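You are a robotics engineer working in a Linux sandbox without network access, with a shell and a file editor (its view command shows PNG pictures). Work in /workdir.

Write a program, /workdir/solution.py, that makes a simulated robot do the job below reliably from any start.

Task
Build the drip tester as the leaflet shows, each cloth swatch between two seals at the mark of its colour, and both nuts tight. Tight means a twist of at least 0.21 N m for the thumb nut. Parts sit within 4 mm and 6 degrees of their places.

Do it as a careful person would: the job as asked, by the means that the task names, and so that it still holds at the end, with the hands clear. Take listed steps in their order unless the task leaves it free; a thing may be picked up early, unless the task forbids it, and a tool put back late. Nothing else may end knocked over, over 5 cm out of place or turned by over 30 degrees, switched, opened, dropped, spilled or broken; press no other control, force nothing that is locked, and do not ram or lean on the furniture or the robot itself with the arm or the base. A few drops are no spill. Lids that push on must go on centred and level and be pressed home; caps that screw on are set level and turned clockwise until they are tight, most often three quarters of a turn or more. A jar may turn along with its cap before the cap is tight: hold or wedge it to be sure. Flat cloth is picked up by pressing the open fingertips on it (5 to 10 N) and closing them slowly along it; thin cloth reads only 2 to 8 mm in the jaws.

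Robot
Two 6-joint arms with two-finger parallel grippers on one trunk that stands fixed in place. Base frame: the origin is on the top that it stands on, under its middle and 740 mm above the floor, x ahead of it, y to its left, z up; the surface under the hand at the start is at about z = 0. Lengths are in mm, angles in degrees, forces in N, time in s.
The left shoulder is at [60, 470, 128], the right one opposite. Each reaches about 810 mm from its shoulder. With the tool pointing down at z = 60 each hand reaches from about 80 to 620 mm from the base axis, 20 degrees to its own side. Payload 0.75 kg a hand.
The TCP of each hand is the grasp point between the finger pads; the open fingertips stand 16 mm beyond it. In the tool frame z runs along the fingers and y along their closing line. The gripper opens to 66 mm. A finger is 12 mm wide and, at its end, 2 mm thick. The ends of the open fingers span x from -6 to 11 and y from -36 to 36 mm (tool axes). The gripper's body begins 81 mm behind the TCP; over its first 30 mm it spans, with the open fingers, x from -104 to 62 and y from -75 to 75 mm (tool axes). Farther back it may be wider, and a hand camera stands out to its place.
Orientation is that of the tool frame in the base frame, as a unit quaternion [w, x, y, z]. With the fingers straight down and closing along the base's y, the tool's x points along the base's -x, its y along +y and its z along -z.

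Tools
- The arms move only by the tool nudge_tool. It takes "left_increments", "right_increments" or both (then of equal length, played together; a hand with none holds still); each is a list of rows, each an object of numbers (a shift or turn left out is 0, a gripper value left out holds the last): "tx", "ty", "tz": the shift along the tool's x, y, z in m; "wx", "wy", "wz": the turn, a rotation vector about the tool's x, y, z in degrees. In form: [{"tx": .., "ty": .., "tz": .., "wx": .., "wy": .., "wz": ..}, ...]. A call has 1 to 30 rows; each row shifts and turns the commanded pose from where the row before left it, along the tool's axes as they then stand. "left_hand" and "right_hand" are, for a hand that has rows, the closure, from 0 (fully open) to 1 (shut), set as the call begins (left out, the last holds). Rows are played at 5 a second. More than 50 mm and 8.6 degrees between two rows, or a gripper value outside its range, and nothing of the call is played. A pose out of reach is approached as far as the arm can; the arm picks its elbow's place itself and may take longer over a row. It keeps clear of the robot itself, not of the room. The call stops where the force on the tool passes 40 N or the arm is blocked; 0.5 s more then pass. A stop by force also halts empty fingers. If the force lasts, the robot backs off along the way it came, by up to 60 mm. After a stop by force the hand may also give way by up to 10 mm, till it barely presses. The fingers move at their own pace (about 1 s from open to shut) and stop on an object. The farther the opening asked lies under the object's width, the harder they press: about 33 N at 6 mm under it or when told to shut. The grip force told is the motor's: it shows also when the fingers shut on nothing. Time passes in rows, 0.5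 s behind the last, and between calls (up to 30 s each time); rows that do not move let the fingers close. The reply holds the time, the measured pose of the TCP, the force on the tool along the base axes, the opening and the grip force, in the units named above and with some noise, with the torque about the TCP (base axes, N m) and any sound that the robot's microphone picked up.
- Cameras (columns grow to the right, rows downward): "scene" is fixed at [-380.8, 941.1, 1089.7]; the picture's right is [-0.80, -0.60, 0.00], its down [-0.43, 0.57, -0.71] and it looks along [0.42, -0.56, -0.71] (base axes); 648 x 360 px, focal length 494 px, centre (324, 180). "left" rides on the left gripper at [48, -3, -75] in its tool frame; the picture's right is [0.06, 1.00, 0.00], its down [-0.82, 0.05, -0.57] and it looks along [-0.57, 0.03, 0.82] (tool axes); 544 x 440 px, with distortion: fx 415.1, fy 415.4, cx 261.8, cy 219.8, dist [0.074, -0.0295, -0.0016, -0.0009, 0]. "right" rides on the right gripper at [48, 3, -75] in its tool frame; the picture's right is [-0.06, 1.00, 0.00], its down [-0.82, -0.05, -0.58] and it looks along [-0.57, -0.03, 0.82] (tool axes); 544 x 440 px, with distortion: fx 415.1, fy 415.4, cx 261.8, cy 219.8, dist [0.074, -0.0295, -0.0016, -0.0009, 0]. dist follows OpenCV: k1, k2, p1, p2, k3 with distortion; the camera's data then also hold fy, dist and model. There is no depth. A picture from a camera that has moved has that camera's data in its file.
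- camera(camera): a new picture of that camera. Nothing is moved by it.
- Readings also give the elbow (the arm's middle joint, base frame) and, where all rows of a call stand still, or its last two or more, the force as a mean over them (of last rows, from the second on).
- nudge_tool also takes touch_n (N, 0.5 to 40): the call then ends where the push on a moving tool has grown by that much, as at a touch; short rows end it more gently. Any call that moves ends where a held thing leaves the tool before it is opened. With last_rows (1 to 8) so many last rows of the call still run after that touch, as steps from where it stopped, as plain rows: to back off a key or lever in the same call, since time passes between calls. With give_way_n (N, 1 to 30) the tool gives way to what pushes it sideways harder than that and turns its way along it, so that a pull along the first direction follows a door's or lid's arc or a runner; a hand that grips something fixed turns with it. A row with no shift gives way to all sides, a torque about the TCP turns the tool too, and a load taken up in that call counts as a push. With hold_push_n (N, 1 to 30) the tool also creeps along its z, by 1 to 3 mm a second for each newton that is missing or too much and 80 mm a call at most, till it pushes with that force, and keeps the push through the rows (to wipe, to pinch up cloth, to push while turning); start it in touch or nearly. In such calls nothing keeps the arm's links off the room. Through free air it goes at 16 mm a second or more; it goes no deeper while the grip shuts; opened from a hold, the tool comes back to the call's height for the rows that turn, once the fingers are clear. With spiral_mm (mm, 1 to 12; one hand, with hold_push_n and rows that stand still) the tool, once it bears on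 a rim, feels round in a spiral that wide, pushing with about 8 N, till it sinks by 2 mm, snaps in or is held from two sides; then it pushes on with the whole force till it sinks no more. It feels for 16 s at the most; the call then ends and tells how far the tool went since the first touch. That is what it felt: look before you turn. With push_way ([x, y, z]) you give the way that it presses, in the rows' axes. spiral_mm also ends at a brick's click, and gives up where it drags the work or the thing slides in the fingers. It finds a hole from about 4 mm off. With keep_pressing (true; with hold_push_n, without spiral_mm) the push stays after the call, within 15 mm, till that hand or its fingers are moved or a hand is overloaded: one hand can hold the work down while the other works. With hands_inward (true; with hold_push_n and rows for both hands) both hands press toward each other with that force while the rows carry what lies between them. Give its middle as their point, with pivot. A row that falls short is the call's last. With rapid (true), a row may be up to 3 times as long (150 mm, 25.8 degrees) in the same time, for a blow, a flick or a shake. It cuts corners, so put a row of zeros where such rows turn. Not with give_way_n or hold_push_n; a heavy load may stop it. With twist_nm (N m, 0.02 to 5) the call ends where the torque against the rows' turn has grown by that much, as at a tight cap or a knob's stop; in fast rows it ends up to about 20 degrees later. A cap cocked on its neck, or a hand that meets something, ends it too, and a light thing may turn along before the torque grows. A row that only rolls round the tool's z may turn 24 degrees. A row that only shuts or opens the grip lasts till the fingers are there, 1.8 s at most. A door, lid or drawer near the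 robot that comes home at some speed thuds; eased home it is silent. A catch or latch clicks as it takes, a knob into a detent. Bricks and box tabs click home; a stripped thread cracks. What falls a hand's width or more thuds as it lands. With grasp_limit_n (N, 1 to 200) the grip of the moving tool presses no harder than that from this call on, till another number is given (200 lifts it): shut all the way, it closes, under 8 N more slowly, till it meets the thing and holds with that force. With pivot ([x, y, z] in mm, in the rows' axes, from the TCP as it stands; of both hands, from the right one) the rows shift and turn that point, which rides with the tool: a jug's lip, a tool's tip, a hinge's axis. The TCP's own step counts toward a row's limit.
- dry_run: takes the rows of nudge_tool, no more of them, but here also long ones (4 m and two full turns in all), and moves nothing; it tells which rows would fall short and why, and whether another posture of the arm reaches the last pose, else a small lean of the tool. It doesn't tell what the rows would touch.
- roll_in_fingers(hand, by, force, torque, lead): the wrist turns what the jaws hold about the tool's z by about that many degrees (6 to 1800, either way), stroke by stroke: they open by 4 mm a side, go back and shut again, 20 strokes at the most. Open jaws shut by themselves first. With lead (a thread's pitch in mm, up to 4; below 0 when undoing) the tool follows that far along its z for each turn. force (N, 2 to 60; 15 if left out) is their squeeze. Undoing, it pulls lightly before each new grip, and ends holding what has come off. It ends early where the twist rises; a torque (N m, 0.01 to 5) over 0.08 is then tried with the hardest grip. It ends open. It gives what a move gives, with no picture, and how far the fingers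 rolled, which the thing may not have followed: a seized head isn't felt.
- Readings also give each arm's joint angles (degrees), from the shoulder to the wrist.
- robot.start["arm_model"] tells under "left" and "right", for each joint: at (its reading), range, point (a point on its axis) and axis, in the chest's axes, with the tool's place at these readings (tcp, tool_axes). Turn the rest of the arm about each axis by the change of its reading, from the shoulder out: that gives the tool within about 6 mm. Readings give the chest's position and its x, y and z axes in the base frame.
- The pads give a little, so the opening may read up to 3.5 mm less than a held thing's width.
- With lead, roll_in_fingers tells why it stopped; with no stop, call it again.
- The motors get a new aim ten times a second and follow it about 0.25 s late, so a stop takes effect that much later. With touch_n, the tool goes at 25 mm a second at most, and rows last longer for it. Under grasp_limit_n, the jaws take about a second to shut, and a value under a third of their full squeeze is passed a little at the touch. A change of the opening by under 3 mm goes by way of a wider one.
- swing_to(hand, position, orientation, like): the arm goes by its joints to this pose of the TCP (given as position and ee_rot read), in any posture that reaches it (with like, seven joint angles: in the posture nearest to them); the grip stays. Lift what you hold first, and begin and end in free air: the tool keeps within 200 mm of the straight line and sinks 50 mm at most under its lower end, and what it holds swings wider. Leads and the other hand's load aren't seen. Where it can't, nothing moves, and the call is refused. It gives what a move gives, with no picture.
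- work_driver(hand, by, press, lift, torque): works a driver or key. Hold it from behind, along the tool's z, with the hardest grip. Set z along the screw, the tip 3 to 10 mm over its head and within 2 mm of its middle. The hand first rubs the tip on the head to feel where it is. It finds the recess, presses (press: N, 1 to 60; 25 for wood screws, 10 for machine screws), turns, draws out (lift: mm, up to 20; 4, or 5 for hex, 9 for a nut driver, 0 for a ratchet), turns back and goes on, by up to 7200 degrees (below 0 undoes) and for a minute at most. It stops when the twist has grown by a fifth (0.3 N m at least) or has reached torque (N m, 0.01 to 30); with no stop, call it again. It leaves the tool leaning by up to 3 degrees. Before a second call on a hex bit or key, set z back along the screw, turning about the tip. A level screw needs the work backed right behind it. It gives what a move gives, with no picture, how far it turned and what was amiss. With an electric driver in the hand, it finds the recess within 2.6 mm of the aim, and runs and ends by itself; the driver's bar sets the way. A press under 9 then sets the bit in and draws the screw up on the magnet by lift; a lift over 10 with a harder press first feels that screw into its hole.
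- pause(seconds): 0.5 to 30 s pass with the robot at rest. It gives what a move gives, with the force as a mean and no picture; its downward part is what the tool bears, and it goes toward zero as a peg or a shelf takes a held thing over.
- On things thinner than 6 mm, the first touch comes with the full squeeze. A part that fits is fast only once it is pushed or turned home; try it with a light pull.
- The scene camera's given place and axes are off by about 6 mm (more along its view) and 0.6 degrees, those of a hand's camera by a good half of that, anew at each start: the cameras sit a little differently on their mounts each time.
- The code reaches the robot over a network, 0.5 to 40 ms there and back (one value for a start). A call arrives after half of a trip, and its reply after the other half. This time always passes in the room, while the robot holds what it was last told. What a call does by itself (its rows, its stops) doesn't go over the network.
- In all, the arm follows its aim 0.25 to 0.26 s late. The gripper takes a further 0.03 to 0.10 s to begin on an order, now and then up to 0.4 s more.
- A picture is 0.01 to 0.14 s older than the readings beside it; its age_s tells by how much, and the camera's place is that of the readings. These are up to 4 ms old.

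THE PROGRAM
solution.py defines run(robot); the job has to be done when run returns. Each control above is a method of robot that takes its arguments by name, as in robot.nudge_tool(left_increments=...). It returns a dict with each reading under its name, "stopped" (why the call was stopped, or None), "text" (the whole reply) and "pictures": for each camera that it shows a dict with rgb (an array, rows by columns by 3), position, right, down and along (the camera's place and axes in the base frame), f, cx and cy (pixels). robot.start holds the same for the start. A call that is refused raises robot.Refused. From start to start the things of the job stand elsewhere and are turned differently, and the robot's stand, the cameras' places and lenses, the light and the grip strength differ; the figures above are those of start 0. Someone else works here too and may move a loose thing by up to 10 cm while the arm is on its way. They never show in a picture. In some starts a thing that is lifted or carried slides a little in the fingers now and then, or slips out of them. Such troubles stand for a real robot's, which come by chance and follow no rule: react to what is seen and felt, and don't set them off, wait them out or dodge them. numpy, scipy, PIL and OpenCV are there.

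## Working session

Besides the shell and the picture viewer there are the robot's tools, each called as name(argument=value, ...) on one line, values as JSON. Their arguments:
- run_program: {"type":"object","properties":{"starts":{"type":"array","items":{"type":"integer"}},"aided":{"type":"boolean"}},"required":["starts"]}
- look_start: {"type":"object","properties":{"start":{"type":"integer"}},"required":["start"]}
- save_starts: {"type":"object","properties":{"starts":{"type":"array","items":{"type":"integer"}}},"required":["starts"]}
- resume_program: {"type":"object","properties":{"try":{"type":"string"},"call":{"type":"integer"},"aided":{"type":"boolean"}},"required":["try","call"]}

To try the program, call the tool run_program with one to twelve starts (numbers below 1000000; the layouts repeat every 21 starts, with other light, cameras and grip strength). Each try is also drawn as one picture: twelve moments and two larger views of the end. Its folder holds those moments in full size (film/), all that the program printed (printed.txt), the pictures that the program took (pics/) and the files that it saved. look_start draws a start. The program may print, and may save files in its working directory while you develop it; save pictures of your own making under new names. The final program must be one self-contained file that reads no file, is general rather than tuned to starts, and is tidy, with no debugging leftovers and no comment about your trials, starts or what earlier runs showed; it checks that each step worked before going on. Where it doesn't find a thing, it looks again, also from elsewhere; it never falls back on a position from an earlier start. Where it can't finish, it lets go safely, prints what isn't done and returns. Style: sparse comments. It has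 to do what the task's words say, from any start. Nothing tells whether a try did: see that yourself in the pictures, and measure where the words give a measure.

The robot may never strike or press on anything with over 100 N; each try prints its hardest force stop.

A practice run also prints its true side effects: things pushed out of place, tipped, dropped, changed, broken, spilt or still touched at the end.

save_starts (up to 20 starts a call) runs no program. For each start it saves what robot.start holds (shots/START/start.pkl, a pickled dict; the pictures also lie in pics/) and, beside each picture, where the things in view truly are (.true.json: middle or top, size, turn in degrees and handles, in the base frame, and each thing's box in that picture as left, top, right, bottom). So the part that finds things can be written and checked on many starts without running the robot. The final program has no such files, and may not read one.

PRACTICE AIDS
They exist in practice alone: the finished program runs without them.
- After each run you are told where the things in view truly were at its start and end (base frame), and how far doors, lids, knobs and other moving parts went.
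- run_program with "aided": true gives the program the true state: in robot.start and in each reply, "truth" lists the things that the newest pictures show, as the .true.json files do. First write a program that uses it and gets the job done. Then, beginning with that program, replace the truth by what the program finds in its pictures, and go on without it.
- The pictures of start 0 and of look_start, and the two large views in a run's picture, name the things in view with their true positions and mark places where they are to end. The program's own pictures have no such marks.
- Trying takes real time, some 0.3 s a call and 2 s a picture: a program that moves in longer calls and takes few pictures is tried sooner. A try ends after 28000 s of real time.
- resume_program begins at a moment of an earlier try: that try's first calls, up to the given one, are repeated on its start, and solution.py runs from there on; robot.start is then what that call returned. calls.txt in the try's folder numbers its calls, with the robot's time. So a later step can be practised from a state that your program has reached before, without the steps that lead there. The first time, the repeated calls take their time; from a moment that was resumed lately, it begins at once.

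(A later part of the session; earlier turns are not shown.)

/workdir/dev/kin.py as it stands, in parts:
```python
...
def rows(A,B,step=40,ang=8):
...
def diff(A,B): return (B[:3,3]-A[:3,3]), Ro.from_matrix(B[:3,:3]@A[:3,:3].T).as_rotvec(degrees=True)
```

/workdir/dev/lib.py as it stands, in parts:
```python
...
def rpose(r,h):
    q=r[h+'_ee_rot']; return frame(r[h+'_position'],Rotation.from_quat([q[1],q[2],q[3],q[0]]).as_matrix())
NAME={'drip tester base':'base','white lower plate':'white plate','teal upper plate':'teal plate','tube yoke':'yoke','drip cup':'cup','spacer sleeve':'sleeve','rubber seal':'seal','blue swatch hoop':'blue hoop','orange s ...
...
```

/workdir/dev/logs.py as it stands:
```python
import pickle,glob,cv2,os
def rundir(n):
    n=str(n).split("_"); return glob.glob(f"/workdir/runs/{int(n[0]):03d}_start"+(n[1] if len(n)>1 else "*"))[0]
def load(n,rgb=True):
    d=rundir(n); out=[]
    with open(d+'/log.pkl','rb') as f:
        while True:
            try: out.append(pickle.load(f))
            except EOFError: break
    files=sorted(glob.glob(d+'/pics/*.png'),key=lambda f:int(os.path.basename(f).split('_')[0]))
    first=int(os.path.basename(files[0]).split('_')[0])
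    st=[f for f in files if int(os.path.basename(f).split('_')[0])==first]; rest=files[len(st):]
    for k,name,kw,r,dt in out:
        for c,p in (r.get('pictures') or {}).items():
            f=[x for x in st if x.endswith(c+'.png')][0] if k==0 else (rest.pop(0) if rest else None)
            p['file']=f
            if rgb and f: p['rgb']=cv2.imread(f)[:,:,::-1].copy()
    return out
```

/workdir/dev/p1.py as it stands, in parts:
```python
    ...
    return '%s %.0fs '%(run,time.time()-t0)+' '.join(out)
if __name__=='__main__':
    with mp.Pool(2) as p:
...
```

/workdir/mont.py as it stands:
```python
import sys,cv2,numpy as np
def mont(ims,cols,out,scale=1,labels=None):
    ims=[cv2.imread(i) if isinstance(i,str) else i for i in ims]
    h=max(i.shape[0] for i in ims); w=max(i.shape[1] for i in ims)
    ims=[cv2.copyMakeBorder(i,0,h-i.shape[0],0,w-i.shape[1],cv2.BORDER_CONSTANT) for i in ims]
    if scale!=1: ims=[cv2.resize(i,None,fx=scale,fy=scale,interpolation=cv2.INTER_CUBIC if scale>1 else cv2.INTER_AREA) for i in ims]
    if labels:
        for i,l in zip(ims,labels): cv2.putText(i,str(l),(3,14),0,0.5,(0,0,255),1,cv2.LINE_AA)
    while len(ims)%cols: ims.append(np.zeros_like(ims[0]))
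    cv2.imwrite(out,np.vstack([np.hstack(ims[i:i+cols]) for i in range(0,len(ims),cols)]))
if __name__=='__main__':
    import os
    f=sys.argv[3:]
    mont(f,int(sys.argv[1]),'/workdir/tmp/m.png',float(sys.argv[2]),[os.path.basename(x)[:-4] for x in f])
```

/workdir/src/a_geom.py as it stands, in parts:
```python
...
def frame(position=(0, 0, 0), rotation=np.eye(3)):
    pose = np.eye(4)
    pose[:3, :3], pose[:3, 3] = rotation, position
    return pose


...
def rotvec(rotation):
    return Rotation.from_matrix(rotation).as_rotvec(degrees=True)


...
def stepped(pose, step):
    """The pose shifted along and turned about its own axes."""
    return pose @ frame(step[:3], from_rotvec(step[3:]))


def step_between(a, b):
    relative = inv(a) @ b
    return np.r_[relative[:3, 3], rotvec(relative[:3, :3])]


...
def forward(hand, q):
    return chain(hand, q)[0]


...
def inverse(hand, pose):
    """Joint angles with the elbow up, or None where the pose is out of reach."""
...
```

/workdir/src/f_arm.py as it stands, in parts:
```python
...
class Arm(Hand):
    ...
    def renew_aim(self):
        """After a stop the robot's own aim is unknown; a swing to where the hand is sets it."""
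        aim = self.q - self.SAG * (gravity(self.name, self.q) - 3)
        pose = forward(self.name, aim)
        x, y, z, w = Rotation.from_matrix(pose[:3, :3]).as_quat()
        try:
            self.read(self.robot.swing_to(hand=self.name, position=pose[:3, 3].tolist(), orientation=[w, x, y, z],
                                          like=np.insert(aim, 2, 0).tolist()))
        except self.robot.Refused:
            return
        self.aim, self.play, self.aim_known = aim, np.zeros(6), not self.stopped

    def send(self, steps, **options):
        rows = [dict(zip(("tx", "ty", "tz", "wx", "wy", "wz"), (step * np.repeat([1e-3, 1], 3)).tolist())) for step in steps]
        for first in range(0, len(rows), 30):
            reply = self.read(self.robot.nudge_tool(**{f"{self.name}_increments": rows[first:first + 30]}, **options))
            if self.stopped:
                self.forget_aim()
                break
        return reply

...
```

```bash
cd /workdir; head -150 runs/009_start9/trace.txt | cut -c1-170
```

```text
   2   l to [360. 470. 260.] miss [ 0.1  0.3  3.8 -0.1 -0.8  0.1] F [1. 0. 2.]
   4   r to [ 360. -470.  260.] miss [-1.6  0.1  1.9  0.  -0.8 -0. ] F [1. 0. 0.]
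   5   l to [115.7  73.9 260. ] miss [ 2.3 -1.9 -1.6  0.6  0.  -0.2] F [ 0.  3. -2.]
   7   l to [272.  130.8 260. ] miss [-3.9 -3.3 -1.5 -0.2  0.1 -0.2] F [-1.  2. -3.]
   9   l to [391.6 246.3 260. ] miss [ 0.1  0.9  5.2 -0.3 -0.7 -0.2] F [-3.  3. -1.]
  11   l to [453.9 400.5 260. ] miss [-1.5 -0.5 -8.8  0.2  1.   0.3] F [-2.  0. -2.]
  13   l to [448.1 566.8 260. ] miss [-0.7  1.5  5.   0.4 -0.3 -0. ] F [1. 0. 1.]
  15   l to [201.  521.3 260. ] miss [-2.2 -0.9 -0.1 -0.3  0.1  0.3] F [ 1. -0.  1.]
  17   l to [195.9 406.6 260. ] miss [ 3.  -1.5  0.4 -0.  -0.  -0.5] F [ 0. -1.  0.]
  19   l to [111.3 329.  260. ] miss [-2.7  3.9  1.5 -0.6 -0.1  0.4] F [-1.  0. -2.]
  21   l to [360. 470. 260.] miss [ 1.9  2.4 -2.   0.3  0.   0. ] F [-2.  0. -1.]
  22   r to [115.7 -73.9 260. ] miss [ 0.4  3.9 -1.2 -0.4  0.4  0.3] F [ 0. -2. -2.]
  24   r to [ 272.  -130.8  260. ] miss [-3.1 -0.5 -0.5  0.  -0.5 -0.1] F [-2. -3. -2.]
  26   r to [ 391.6 -246.3  260. ] miss [-1.5 -1.5  0.8 -0.1  0.4  0.4] F [3. 2. 1.]
  28   r to [ 453.9 -400.5  260. ] miss [ 0.8 -1.5  3.  -0.1 -0.3 -0.5] F [4. 1. 1.]
  30   r to [ 448.1 -566.8  260. ] miss [-0.6  0.8  1.9  0.3 -0.3  0.3] F [-2.  1. -2.]
  32   r to [ 201.  -521.3  260. ] miss [ 0.3 -2.1 -1.6 -0.4  0.7 -1.1] F [1. 0. 2.]
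  34   r to [ 195.9 -406.6  260. ] miss [-0.3  1.8  3.   0.9 -0.8  1.1] F [-0. -1.  0.]
  36   r to [ 111.3 -329.   260. ] miss [ 1.7  1.2 -4.  -1.5  0.2 -0.7] F [ 0. -1. -1.]
  38   r to [ 360. -470.  260.] miss [-1.7  3.1  6.   0.2 -0.9  0.6] F [-2. -0. -2.]
  38 MOVE t=43 real=57 sleeve [142. 135.   0.] left cost 0.6 tilt 10 turn 285 -> base [-106.6    0.    13.4]
  38  pick
  39   l to [139.4 143.4  96.9] miss [ 1.1  0.2 -2.6 -0.   0.3 -0.1] F [-1. -1.  1.]
  40   look base:0.69 slee:0.86 
  41   l to [140.5 139.4  73.3] miss [-2.2 -0.5  0.9  0.3 -0.4  0.3] F [ 0. -2.  0.]
  42   l to [140.7 139.4  72.4] miss [ 0.1 -0.7  1.3 -0.1  0.2  0. ] F [0. 0. 0.]
  43   look base:0.64 slee:0.78 
  43   homed [-0.26 -0.42  1.97 -0.01  0.33 -0.07]
  44   l to [141.7 134.9  46.2] miss [ 0.9  0.1 -0.5 -0.3 -0.1 -0. ] F [-0. -0.  1.]
  45   jaws 0 -> 18.5 
  46   l to [140.9 134.6  71.5] miss [-0.4  0.6 -1.6  0.3  0.2  0.2] F [ 0. -0. -2.]
  46  place
  47   l to [238.3  12.8 198.7] miss [-1.1 -1.7 -2.2  0.4  0.3 -0.2] F [-2.  3. -2.]
  48   look base:1.00 slee:0.75 held [ 0.08  0.12  0.16 -0.03 -0.46  0.  ]
  49   l to [238.2  12.7 178.8] miss [-0.5  1.6 -0.5  0.   0.1 -0.2] F [-0. -1. -0.]
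  50   l to [238.2  12.4 179.1] miss [ 2.1  0.2  1.9 -0.1 -0.5  0.2] F [ 0. -0.  0.]
  51   l to [238.3  12.3 177.4] miss [-0.5 -1.   1.4 -0.4  0.1  0.1] F [-1.  2.  0.]
  52   l to [238.2  12.4 179. ] miss [-0.6  0.5  1.2 -0.   0.1 -0.3] F [ 2. -1. -1.]
  53   l to [238.1  12.5 178.9] miss [-0.2  0.9 -0.8  0.3 -0.   0. ] F [ 1. -3. -1.]
  54   l to [238.   12.4 178.4] miss [ 0.3  0.7 -0.7  0.3  0.  -0.2] F [ 1. -3.  0.]
  55   l to [238.1  12.5 178.3] miss [ 0.6  0.   0.2  0.  -0.1  0.5] F [ 2. -4.  0.]
  56   look base:0.97 tube:0.48 slee:0.75 held [ 0.05  0.12  0.22 -0.02 -0.43 -0.  ]
  56   homed [ 0.66  0.06  0.83 -0.09  0.08 -0.11]
  57   l to [238.1  12.7 165.9] miss [-1.1 -0.5 -2.6  0.3  0.  -0.1] F [-0. -0.  1.]
  58   l to [238.1  12.7  57.3] miss [-0.7  0.4 -4.1 -0.1  0.2 -0.2] F [-1.  2. 10.]
  58  release
  59   jaws 26 -> 26.6 
  60   l to [233.9  20.1 107.2] miss [-1.  -1.4  1.4 -0.7  0.  -0.3] F [ 0.  0. -1.]
  61   look base:0.94 
  61   SEATED [-0.  0.  0.  0.  0.  0.] None
  61 MOVE t=80 real=96 sleeve [275. 221.   0.] left cost 0.2 tilt 10 turn 315 -> table [120.   0.   0.]
  61  pick
  62   l to [268.4 226.8  96.9] miss [ 0.2 -1.2  2.1 -0.1 -0.1  0.2] F [ 0. -1.  2.]
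  63   look slee:0.83 
  64   l to [271.5 223.8  73.3] miss [0.4 0.3 0.2 0.  0.1 0.1] F [-0. -0.  1.]
  65   look seal:1.00 slee:0.72 
  65   homed [0.52 0.35 0.17 0.05 0.12 0.03]
  66   l to [275.  220.4  46.2] miss [ 1.6 -0.6 -0.3 -0.4 -0.1  0.1] F [ 0. -0.  0.]
  67   l to [275.  220.4  46.2] miss [ 0.2 -0.1  1.4 -0.1 -0.2  0.1] F [0. 0. 1.]
  68   l to [275.1 220.3  46.2] miss [-0.6  0.   0.1  0.2  0.  -0.2] F [-1.  1. -0.]
  69   jaws 0 -> 17.7 
  70   l to [276.7 220.9  71.2] miss [ 1.9  0.5 -0.9  0.4 -0.2  0.2] F [-1. -0. -2.]
  70  place
  71   l to [120.   -0.8  71. ] miss [-1.9  1.4 -3.1  0.8  0.2  0.2] F [-1.  2. -1.]
  72   look base:0.72 slee:0.74 held [ 0.34 -0.02 -0.48 -0.12 -0.11  0.02]
  73   l to [120.   -1.2  50.6] miss [ 0.7  1.   0.7  0.1 -0.1 -0.3] F [0. 0. 1.]
  74   l to [119.9  -1.4  49.7] miss [-0.8 -2.3  1.9 -0.7  0.2 -0.2] F [-0. -0.  1.]
  75   l to [119.9  -1.3  50.7] miss [ 1.5 -0.7  1.  -0.3 -0.3  0.6] F [-0. -1. -2.]
  76   l to [120.   -1.3  50.6] miss [-0.7  1.9 -1.6  0.6  0.2 -0. ] F [ 0. -2. -1.]
  77   l to [119.8  -1.1  50.3] miss [ 0.9  1.  -1.8  0.2 -0.3 -0.5] F [ 1. -2. -1.]
  78   l to [119.8  -0.9  51.1] miss [-0.1 -1.   0.7 -0.3  0.2  0.5] F [ 0. -2. -1.]
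  79   l to [120.   -1.1  50.6] miss [-0.4 -0.6  0.  -0.2  0.1 -0. ] F [-0. -2. -1.]
  80   look base:0.68 slee:0.77 held [ 0.42 -0.05 -0.58 -0.12 -0.15  0.02]
  80   homed [-0.6  -0.69 -0.14  0.17  0.35 -0.92]
  81   l to [120.   -1.3  42.5] miss [-1.4  0.7 -2.   0.5 -0.1 -0.2] F [-2.  2.  7.]
  81  release
  82   jaws 26 -> 25.6 
  83   l to [121.3   7.4  93.9] miss [-1.1  0.7  0.6 -0.  -0.  -0.1] F [-1.  1. -1.]
  84   look base:0.76 slee:0.81 
  84   SEATED [0.8 0.1 0.  0.  0.  0. ] 0.8055555555555556
  84 MOVE t=110 real=133 sleeve [121.   0.   0.] right cost 0.7 tilt 10 turn 75 -> base [106.6   0.   13.4]
  84  pick
  84  park
  85   l to [360. 470. 260.] miss [-3.7 -0.6  3.  -0.3  0.1  0.2] F [-3. -0. -2.]
  86   r to [118.6  -8.3  96.9] miss [ 2.9 -0.7 -3.7 -0.5 -0.2  0. ] F [-0. -2. -0.]
  87   look base:0.76 slee:1.00 
  88   r to [119.5  -4.4  73.3] miss [ 0.4 -0.7 -1.5  0.  -0.1 -0.3] F [-1.  1.  1.]
  89   look base:0.64 slee:0.97 
  89   homed [ 0.45 -0.55 -1.2   0.01 -0.01 -0.32]
  90   r to [120.7   0.2  46.2] miss [-0.7 -0.2  0.1  0.2  0.1  0.1] F [-0.  0.  1.]
  91   jaws 0 -> 18.8 
  92   r to [121.3   0.4  70.8] miss [-0.4  0.9  3.1  0.3  0.   0.4] F [ 0.  0. -2.]
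  92  place
  93   r to [ 186.9 -193.3  198.1] miss [ 1.8 -1.2 -3.8 -0.3 -0.2 -0.3] F [2. 2. 2.]
  94   look base:0.99 slee:0.74 held [-0.29 -0.19 -1.21 -0.18 -0.02  0.02]
  95   r to [ 186.5 -193.1  176.8] miss [-0.7  0.1  2.3  0.2  0.3 -0.1] F [-1.  0.  0.]
  96   r to [ 186.2 -193.2  176.7] miss [ 0.   0.8 -0.9 -0.   0.2  0.1] F [2. 1. 0.]
  97   r to [ 186.  -193.5  177.7] miss [-0.1  0.6  0.1  0.1 -0.   0.1] F [0. 2. 0.]
  98   r to [ 186.  -193.5  177.7] miss [ 0.9 -0.1 -0.3 -0.2 -0.2 -0. ] F [2. 2. 1.]
  99   r to [ 186.1 -193.3  176.6] miss [ 0.5 -1.1  1.9  0.  -0.2  0. ] F [0. 0. 0.]
 100   r to [ 186.1 -193.4  176.6] miss [ 0.   1.6 -1.3  0.3  0.1 -0. ] F [2. 0. 0.]
 101   r to [ 185.9 -193.2  176.6] miss [-0.9 -0.7  2.2  0.1  0.1 -0.5] F [ 0. -1. -0.]
 102   look base:0.97 slee:0.74 held [-0.2  -0.2  -1.3  -0.19 -0.09  0.02]
 103   r to [ 185.9 -193.2  176.5] miss [ 0.3  1.1 -0.8  0.1 -0.1  0.1] F [-0.  1. -1.]
 104   r to [ 185.9 -193.4  177.4] miss [ 0.3 -0.4 -1.  -0.2  0.2 -0. ] F [ 2.  2. -0.]
 105   r to [ 185.8 -193.1  176.5] miss [ 0.4 -0.7  1.4 -0.2 -0.1 -0.1] F [ 0. -0.  0.]
 106   r to [ 185.7 -193.3  176.4] miss [ 0.5  0.2 -2.  -0.3 -0.1  0. ] F [0. 2. 0.]
 107   r to [ 185.7 -193.4  176.4] miss [ 0.1  0.6  4.3  0.9 -0.3  0.1] F [-0.  0. -0.]
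 108   r to [ 185.8 -193.3  176.4] miss [-0.8 -0.5 -4.2 -0.9  0.7  0.1] F [1. 1. 0.]
 109   look base:0.99 slee:0.71 held [-0.15 -0.21 -1.45 -0.2  -0.19  0.02]
 110   r to [ 185.8 -193.2  176.2] miss [ 0.4  0.6  2.6  0.6 -0.3  0.1] F [0. 1. 0.]
 111   r to [ 185.6 -193.3  176.2] miss [-0.4 -0.2 -1.8 -0.4  0.2 -0.2] F [0. 1. 0.]
 112   r to [ 185.9 -193.3  176.2] miss [ 1.  -0.4  1.4  0.2 -0.2 -0.5] F [-0. -0.  2.]
 113   r to [ 185.6 -193.3  176.2] miss [ 1.1  0.7 -1.  -0.  -0.3  0.1] F [ 0.  1. -0.]
 114   r to [ 185.6 -193.2  176.2] miss [-1.4 -0.6  1.3  0.1  0.3 -0.1] F [-1. -1.  1.]
 115   r to [ 185.7 -193.3  176.1] miss [ 0.2  1.  -0.2  0.2  0.1 -0.2] F [ 1.  1. -2.]
 116   look base:1.00 slee:0.78 held [-0.14 -0.21 -1.41 -0.19 -0.2   0.02]
 117   r to [ 185.4 -193.3  176.6] miss [ 1.2 -0.4 -0.2 -0.1 -0.2  0.2] F [ 0.  1. -0.]
 118   r to [ 185.4 -193.4  176.8] miss [-0.6 -1.4 -0.5 -0.5  0.1 -0.2] F [0. 2. 0.]
 119   r to [ 185.4 -193.4  177.1] miss [ 0.2  0.7 -0.9  0.   0.   0.4] F [1. 0. 0.]
 120   r to [ 185.6 -193.2  176.2] miss [-0.2  0.2  3.3  0.6 -0.1  0.1] F [-0. -2.  0.]
 121   r to [ 185.4 -193.3  176.1] miss [-0.4  0.3 -2.4 -0.5  0.1  0. ] F [0. 2. 0.]
 122   r to [ 185.6 -193.2  176.1] miss [-0.5 -0.4  1.5  0.2 -0.1 -0.1] F [ 1. -1.  0.]
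 123   look base:1.00 slee:0.79 held [-0.14 -0.21 -1.4  -0.19 -0.2   0.02]
 123   homed [-0.5  -0.38  2.07 -0.49  1.09  2.77]
 124   r to [ 186.4 -192.8  163.7] miss [-1.2 -0.9 -1.  -0.2 -0.3  0.2] F [1. 1. 1.]
 125   r to [ 186.4 -192.8   55.1] miss [-0.  -1.3 -4.4 -0.6  0.8 -0.1] F [-1. -3. 16.]
 125  release
 126   jaws 26 -> 25.8 
 127   r to [ 180.3 -201.   106.4] miss [ 0.8  0.6 -1.  -0.1  0.2  0. ] F [ 0.  0. -1.]
 128   look base:0.91 
 128   SEATED [-0.  0.  0.  0.  0. -0.] None
 128 MOVE t=166 real=203 cup [431. 402.   0.] left cost 1.0 tilt 10 turn 345 -> base [-40.    0.   13.4]
 128  pick
 128  park
 129   r to [ 360. -470.  260.] miss [ 0.3  2.2 -0.1 -0.1 -0.1 -0.1] F [-2.  0. -2.]
 130   l to [422.7 404.1  84.8] miss [ 2.5  0.8 -0.3  0.4  0.1 -0.3] F [ 1. -0.  2.]
 131   look  
 131 TROUBLE the cup is not where it was
 131 Traceback (most recent call last):
  File "/workdir/dev/harness.py", line 61, in run
    else: getattr(job,'work',job.build)()
          ~~~~~~~~~~~~~~~~~~~~~~~~~~~~~^^
  File "/workdir/src/h_job.py", line 220, in build
    self.pick(thing, transfer)
    ~~~~~~~~~^^^^^^^^^^^^^^^^^
  File "/workdir/dev/harness.py", line 30, in g
    r=f(s,*a,**k)
  File "/workdir/src/h_job.py", line 116, in pick
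    check()
```

```bash
cd /workdir/dev; cat > k2.py <<'E'
from lib import *
def replay(run):
    L=load(run,False); aim={}; q={}; rows=[]
    for k,n,kw,r,dt in L:
        if n=='swing_to':
            h=kw['hand']; w,x,y,z=kw['orientation']; aim[h]=frame(kw['position'],Rotation.from_quat([x,y,z,w]).as_matrix()); q[h]=inverse(h,rpose(r,h))
        if n=='nudge_tool':
            h=[a for a in SIDE if a+'_increments' in kw][0]; qs=[inverse(h,aim[h])]
            for row in kw[h+'_increments']:
                aim[h]=stepped(aim[h],np.array([row[a] for a in ('tx','ty','tz','wx','wy','wz')])*np.repeat([1e3,1],3)); qs.append(inverse(h,aim[h]))
            q1=inverse(h,rpose(r,h)); rows.append((k,h,np.array(qs),q[h],q1,r)); q[h]=q1
    return rows
if __name__=='__main__':
    for k,h,qs,q0,q1,r in replay(sys.argv[1]):
        if int(sys.argv[2])<=k<=int(sys.argv[3]):
            print('%3d %d'%(k,len(qs)-1),' | '.join('%5.2f %5.2f %5.2f'%(qs[-1][j]-qs[0][j],q1[j]-q0[j],qs[-1][j]-q1[j]) for j in range(6)))
E
echo "daim dq e"; python k2.py 9 93 124; python k2.py 9 71 81
```

```text
daim dq e
 93 19 -17.15 -16.98 -0.39 | -37.18 -38.06 -0.97 | 22.29 20.92  0.06 |  0.99  1.36 -0.00 | 15.73 16.61 -0.54 | -3.69 -4.47  0.11
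 95 5  0.65  0.17  0.09 |  2.12  1.07  0.07 |  4.07  4.37 -0.24 | -0.76 -0.81  0.04 | -4.49 -4.93 -0.10 |  0.69  0.76  0.04
 96 2  0.16  0.24  0.01 | -1.60 -0.67 -0.86 | -0.01  0.08 -0.33 | -0.00 -0.21  0.25 |  0.00  0.06 -0.16 |  1.12  1.34 -0.17
 97 1  0.06 -0.01  0.08 | -0.00 -0.02 -0.84 | -0.00  0.02 -0.34 |  0.00  0.00  0.25 | -0.12  0.00 -0.28 | -0.00 -0.01 -0.16
 98 1  0.16  0.04  0.20 | -0.00 -0.10 -0.75 | -0.00  0.04 -0.38 | -0.00  0.30 -0.04 | -0.19 -0.13 -0.33 |  0.00 -0.14 -0.02
 99 2 -0.00  0.05  0.15 |  1.46  0.58  0.14 |  0.00  0.06 -0.44 | -0.26 -0.06 -0.24 | -0.06 -0.32 -0.07 | -0.00  0.05 -0.07
100 2 -0.00  0.07  0.08 | -1.56 -0.53 -0.89 | -0.00 -0.12 -0.33 | -0.28 -0.56  0.04 |  0.48  0.73 -0.32 |  0.15  0.24 -0.17
101 2  0.15  0.09  0.15 |  1.47  0.56  0.01 |  0.00  0.16 -0.48 |  0.00 -0.08  0.12 | -0.69 -0.82 -0.19 |  0.60  0.10  0.33
103 2  0.13  0.09  0.18 | -1.62 -0.57 -1.04 | -0.00 -0.04 -0.45 | -0.00  0.02  0.10 |  0.50  0.53 -0.22 |  0.70  0.77  0.26
104 2  0.00  0.16  0.02 | -0.00 -0.15 -0.89 | -0.00 -0.02 -0.42 | -0.00 -0.13  0.23 | -0.57 -0.34 -0.45 |  0.15  0.29  0.12
105 2  0.00 -0.03  0.05 |  1.54  0.43  0.22 |  0.01  0.20 -0.62 | -0.07  0.14  0.02 |  0.40 -0.28  0.22 | -0.00 -0.17  0.29
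106 2  0.00 -0.06  0.11 | -1.45 -0.53 -0.70 | -0.00 -0.13 -0.49 | -0.17  0.06 -0.21 |  0.13  0.34  0.01 |  0.00 -0.07  0.37
107 2 -0.00  0.06  0.05 |  1.58  1.09 -0.21 |  0.00  0.09 -0.58 | -0.12 -0.25 -0.08 | -0.00  0.18 -0.16 | -1.46 -0.65 -0.45
108 2  0.00  0.10 -0.05 | -1.97 -1.49 -0.69 | -0.01 -0.03 -0.56 | -0.00 -0.33  0.25 | -0.64 -0.66 -0.15 |  1.98  1.68 -0.15
110 2  0.09  0.07 -0.03 |  1.97  1.20  0.08 |  0.01  0.05 -0.60 | -0.00  0.06  0.19 |  0.65  0.56 -0.06 |  0.00  0.11 -0.25
111 2 -0.00 -0.05  0.03 | -1.65 -0.80 -0.77 | -0.01  0.03 -0.63 | -0.00 -0.01  0.20 | -0.55 -0.46 -0.15 | -1.05 -0.72 -0.58
112 2  0.00  0.09 -0.06 |  1.52  0.53  0.21 |  0.01  0.04 -0.67 | -0.00  0.18  0.02 |  0.43  0.11  0.16 |  1.64  0.60  0.46
113 2  0.00 -0.03 -0.03 | -1.45 -0.43 -0.80 | -0.00 -0.06 -0.62 | -0.22  0.06 -0.26 | -0.00  0.32 -0.16 | -0.99 -0.36 -0.17
114 2  0.00 -0.03  0.00 |  1.42  0.47  0.15 |  0.00  0.05 -0.66 | -0.21 -0.49  0.03 | -0.57 -0.59 -0.15 |  0.00 -0.05 -0.12
115 2  0.00  0.06 -0.06 | -1.47 -0.34 -0.97 | -0.00  0.00 -0.66 |  0.59  0.14  0.48 |  0.57  0.53 -0.11 |  0.00 -0.07 -0.05
117 2 -0.00  0.10 -0.17 | -0.00 -0.04 -0.93 | -0.00 -0.01 -0.66 |  0.15  0.35  0.28 | -0.56 -0.23 -0.44 | -0.00  0.26 -0.31
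118 2 -0.00 -0.09 -0.07 | -0.00 -0.06 -0.87 | -0.00  0.02 -0.68 | -0.65 -0.21 -0.16 |  0.00 -0.48  0.05 | -0.15 -0.45 -0.01
119 2  0.00  0.07 -0.14 |  0.00 -0.13 -0.74 |  0.00 -0.06 -0.62 | -0.00 -0.14 -0.01 |  0.73  0.67  0.10 |  0.79  0.68  0.09
120 2  0.00  0.05 -0.19 |  1.55  0.88 -0.07 |  0.00  0.10 -0.72 |  0.00 -0.16  0.14 | -0.47 -0.18 -0.18 |  0.35  0.50 -0.06
121 2  0.07 -0.10 -0.02 | -1.80 -1.07 -0.80 | -0.01  0.01 -0.74 | -0.00  0.11  0.04 | -0.09 -0.17 -0.10 | -0.00 -0.18  0.13
122 2  0.08 -0.01  0.07 |  1.64  0.75  0.09 |  0.01 -0.02 -0.72 |  0.00  0.04 -0.01 |  0.00 -0.07 -0.03 |  0.54  0.39  0.28
124 4 -1.49 -1.40 -0.02 |  0.97  1.11 -0.06 |  1.13  0.80 -0.39 |  1.87  1.95 -0.10 | -1.35 -1.30 -0.08 | -4.75 -4.39 -0.07
 71 20 32.90 32.22  0.49 | 25.29 24.27 -0.29 | -34.34 -34.11 -1.17 |  2.54  2.56  0.03 |  9.48  9.34  0.01 | -14.08 -14.54  0.13
 73 3  0.04  0.11  0.42 |  2.11  2.29 -0.47 |  2.21  1.15 -0.11 |  0.16  0.22 -0.04 | -2.37 -2.50  0.14 |  0.87  0.60  0.40
 74 2 -0.00  0.02  0.40 |  0.00  0.16 -0.63 |  0.00  0.08 -0.18 | -0.54 -0.66  0.08 |  0.51  0.60  0.05 |  0.00  0.45 -0.06
 75 2 -0.00  0.03  0.37 | -1.52 -0.19 -1.96 | -0.01 -0.04 -0.15 |  0.67  0.76 -0.00 | -0.75 -0.19 -0.51 | -0.92 -1.03  0.05
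 76 2  0.00  0.01  0.36 | -0.09 -0.27 -1.78 | -0.00  0.03 -0.18 | -0.80 -0.65 -0.15 | -0.20 -0.73  0.01 |  1.51  1.01  0.56
 77 2  0.00  0.01  0.35 |  0.00 -0.08 -1.70 |  0.37  0.14  0.04 |  0.50  0.50 -0.15 |  0.00  0.16 -0.15 |  0.00  0.39  0.16
 78 2  0.00  0.05  0.31 |  0.00  0.04 -1.73 |  0.18  0.22  0.00 | -0.63 -0.55 -0.23 | -0.00  0.16 -0.32 | -1.15 -0.88 -0.11
 79 2  0.00 -0.02  0.32 | -0.00 -0.00 -1.73 | -0.00 -0.02  0.01 |  0.00 -0.11 -0.12 | -0.31 -0.13 -0.49 |  1.74  1.18  0.45
 81 4 -0.71 -0.38 -0.02 |  2.14  0.64 -0.23 |  0.16  0.31 -0.13 |  0.93  0.84 -0.03 | -0.86 -1.22 -0.14 | -1.99 -1.47 -0.06
```

```bash
cd /workdir/dev; cat > k3.py <<'E'
from lib import *
L=load('9',False); R=[r for k,n,kw,r,dt in L if n=='nudge_tool' and 55<k<84]
P=np.array([r['right_position'] for r in R]); J=np.array([r['right_joint angles'] for r in R]); Q=np.array([rotvec(rpose(r,'right')[:3,:3]@rpose(R[0],'right')[:3,:3].T) for r in R])
np.set_printoptions(precision=3)
print('pos',np.diff(P,axis=0).std(0)/1.414,'rot',np.diff(Q,axis=0).std(0)/1.414,'joints',np.diff(J,axis=0).std(0)/1.414); print(R[3]['right_joint angles'],R[3]['right_ee_rot'],R[3]['right_position'])
R=[(k,r) for k,n,kw,r,dt in L if n=='nudge_tool' and 85<k<128]
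D=np.array([step_between(forward('right',np.delete(r['right_joint angles'],2)),rpose(r,'right')) for k,r in R]); print('fk-vs-pose',D.mean(0),D.std(0))
M={}
for i,(k,n,kw,r,dt) in enumerate(L):
    if n=='camera' and kw['camera']=='right':
        p=r['pictures']['right']; C=frame(p['position'],np.array([p['right'],p['down'],p['along']]).T); l=L[i-1][3]
        M.setdefault('pose',[]).append(inv(rpose(l,'right'))@C); M.setdefault('fk',[]).append(inv(forward('right',np.delete(l['right_joint angles'],2)))@C)
print({k:v for k,v in p.items() if k not in('rgb','file')})
for n,m in M.items():
    D=np.array([step_between(m[0],x) for x in m]); print(n,D.std(0))
E
python k3.py
```

```text
pos [0.037 0.043 0.025] rot [0. 0. 0.] joints [0.    0.015 0.    0.    0.    0.015 0.   ]
[-0.7, -9.9, 0.0, 95.7, -0.1, 94.7, 0.1] [-0.004, 0.007, 1.0, -0.001] [364.7, -474.0, 256.1]
fk-vs-pose [ 0.364 -0.006 -0.039 -0.001 -0.058  0.046] [0.156 0.173 0.251 0.055 0.059 0.053]
{'position': array([ 144.2, -253.5,  173.8]), 'right': array([-0.826,  0.562,  0.04 ]), 'down': array([0.431, 0.586, 0.686]), 'along': array([ 0.363,  0.584, -0.726]), 'f': 415.1, 'cx': 261.8, 'cy': 219.8, 'fy': 415.4, 'dist': array([ 0.074, -0.029, -0.002, -0.001,  0.   ]), 'model': 'radial', 'age_s': 0.021}
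pose [0.243 0.365 0.254 0.044 0.05  0.047]
fk [0.291 0.46  0.279 0.054 0.026 0.029]
```

```bash
cd /workdir/dev; cat > k4.py <<'E'
from k2 import *
rows=replay('9')
for k,h,qs,q0,q1,r in rows:
    if np.abs(qs[-1]-qs[0]).max()<1e-3: print(k,h,q1-q0,step_between(forward(h,q0),forward(h,q1)))
# tool-frame residual between aim and actual for small moves
for a,b in ((95,122),(49,55),(73,79)):
    D=np.array([step_between(forward(h,qs[-1]),forward(h,q1)) for k,h,qs,q0,q1,r in rows if a<=k<=b]); print(D.mean(0),D.std(0))
L=load('9',False)
for i,(k,n,kw,r,dt) in enumerate(L):
    if n=='camera' and k>38 and k<100:
        h=kw['camera']; p=r['pictures'][h]; C=frame(p['position'],np.array([p['right'],p['down'],p['along']]).T); p0=L[0][3]['pictures'][h]; C0=frame(p0['position'],np.array([p0['right'],p0['down'],p0['along']]).T)
        T=C@inv(C0)@rpose(L[0][3],h); print(k,(T-rpose(L[i-1][3],h))[:3,3],rotvec(Rotation.from_matrix(T[:3,:3]).as_matrix()@rpose(L[i-1][3],h)[:3,:3].T),r.get('clock',0)-L[i-1][3]['clock'])
print(L[100][3]['text']); print(L[59][3]['text'][:300])
E
python k4.py
```

```text
45 left [-0.01  0.03 -0.02  0.   -0.01 -0.02] [-0.1   0.07  0.12  0.    0.    0.  ]
59 left [ 0.04  0.19  0.56 -0.13 -0.67 -0.  ] [ 1.78 -0.05  3.93 -0.08  0.05  0.17]
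69 left [-0.02  0.02 -0.06 -0.42  0.05  0.48] [-0.32  1.08 -0.1  -0.28 -0.02 -0.18]
82 left [-0.05  0.23  0.05  0.21 -0.1  -0.33] [ 0.7  -0.29  1.99  0.18  0.15  0.15]
91 right [-0.    0.01  0.05  0.   -0.06 -0.  ] [ 0.14 -0.04  0.28  0.    0.    0.  ]
126 right [-0.01  0.85  0.17  0.11  0.06 -0.03] [ 3.25 -0.22  4.83  0.06  1.08  0.07]
[ 3.39 -0.84  5.15  0.22  1.13  0.02] [0.8  0.65 2.4  0.19 0.53 0.25]
[ 2.29  1.89 12.94 -0.42  1.64 -0.01] [1.03 1.02 6.   0.27 0.69 0.37]
[ 6.03  1.72 11.61  0.26  1.68 -0.18] [2.28 0.87 4.28 0.17 0.72 0.23]
40 [ 0.62  0.15 -0.02] [-0.04  0.   -0.13] -56.0
43 [0.44 0.03 0.22] [ 0.02 -0.03 -0.06] -58.6
48 [0.53 0.24 0.4 ] [ 0.08 -0.04  0.07] -65.2
56 [0.59 0.21 0.13] [-0.04 -0.06 -0.05] -71.8
61 [0.53 0.03 0.4 ] [ 0.01 -0.01 -0.12] -80.1
63 [ 0.52 -0.13  0.14] [ 0.03 -0.1  -0.09] -84.5
65 [0.56 0.04 0.01] [ 0.01 -0.07  0.01] -85.8
72 [ 0.63 -0.04  0.19] [ 0.07 -0.04 -0.04] -98.5
80 [ 0.56 -0.06  0.3 ] [-0.06  0.02 -0.14] -105.5
84 [0.53 0.1  0.37] [ 0.08  0.02 -0.12] -109.8
87 [0.   0.66 0.24] [-0.16 -0.01 -0.07] -121.8
89 [0.15 0.87 0.08] [-0.06 -0.06  0.03] -123.6
94 [0.02 0.54 0.33] [-0.01  0.01  0.01] -132.8
clock: 138.8
left_position: [370.9, 471.6, 255.7]
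left_ee_rot: [0.019, 0.019, 0.999, 0.02]
left_force: [-0.1, -0.1, 0.2]
left_ft_torque: [0.0, 0.0, 0.05]
left_grip_width: 65.6
left_grasp_force: 0.1
left_joint angles: [1.1, -10.4, 0.0, 96.4, -2.3, 92.0, -1.1]
left_elbow: [64.3, 469.9, 436.2]
right_position: [180.8, -197.1, 177.2]
right_ee_rot: [0.059, -0.49, 0.868, 0.054]
right_force: [1.5, 0.2, 0.0]
right_ft_torque: [0.01, 0.0, 0.04]
right_grip_width: 18.8
right_grasp_force: 26.2
right_joint angles: [65.3, -16.4, 0.0, 117.7, 1.2, 69.6, 6.0]
right_elbow: [48.9, -494.4, 431.8]
right joints allow a turn about the tool's z of: [170.0, -180.0]
chest position: [-0.1, -0.1, 127.9]
chest axes: [[1.0, 0.0, 0.0], [0.0, 1.0, 0.0], [0.0, 0.0, 1.0]]
clock: 78.2
left_position: [234.4, 7.6, 54.9]
left_ee_rot: [0.092, 0.512, 0.853, -0.036]
left_force: [0.4, 0.2, 0.7]
left_mean force: [0.04, 0.34, 2.91]
left_ft_torque: [0.07, -0.05, -0.04]
left_grip_width: 26.6
left_grasp_force: 0.0
left_joint angles: [70.7, 25.6, 0.0, 88.5, -4.3, 55.4, 10.9]
left_
```

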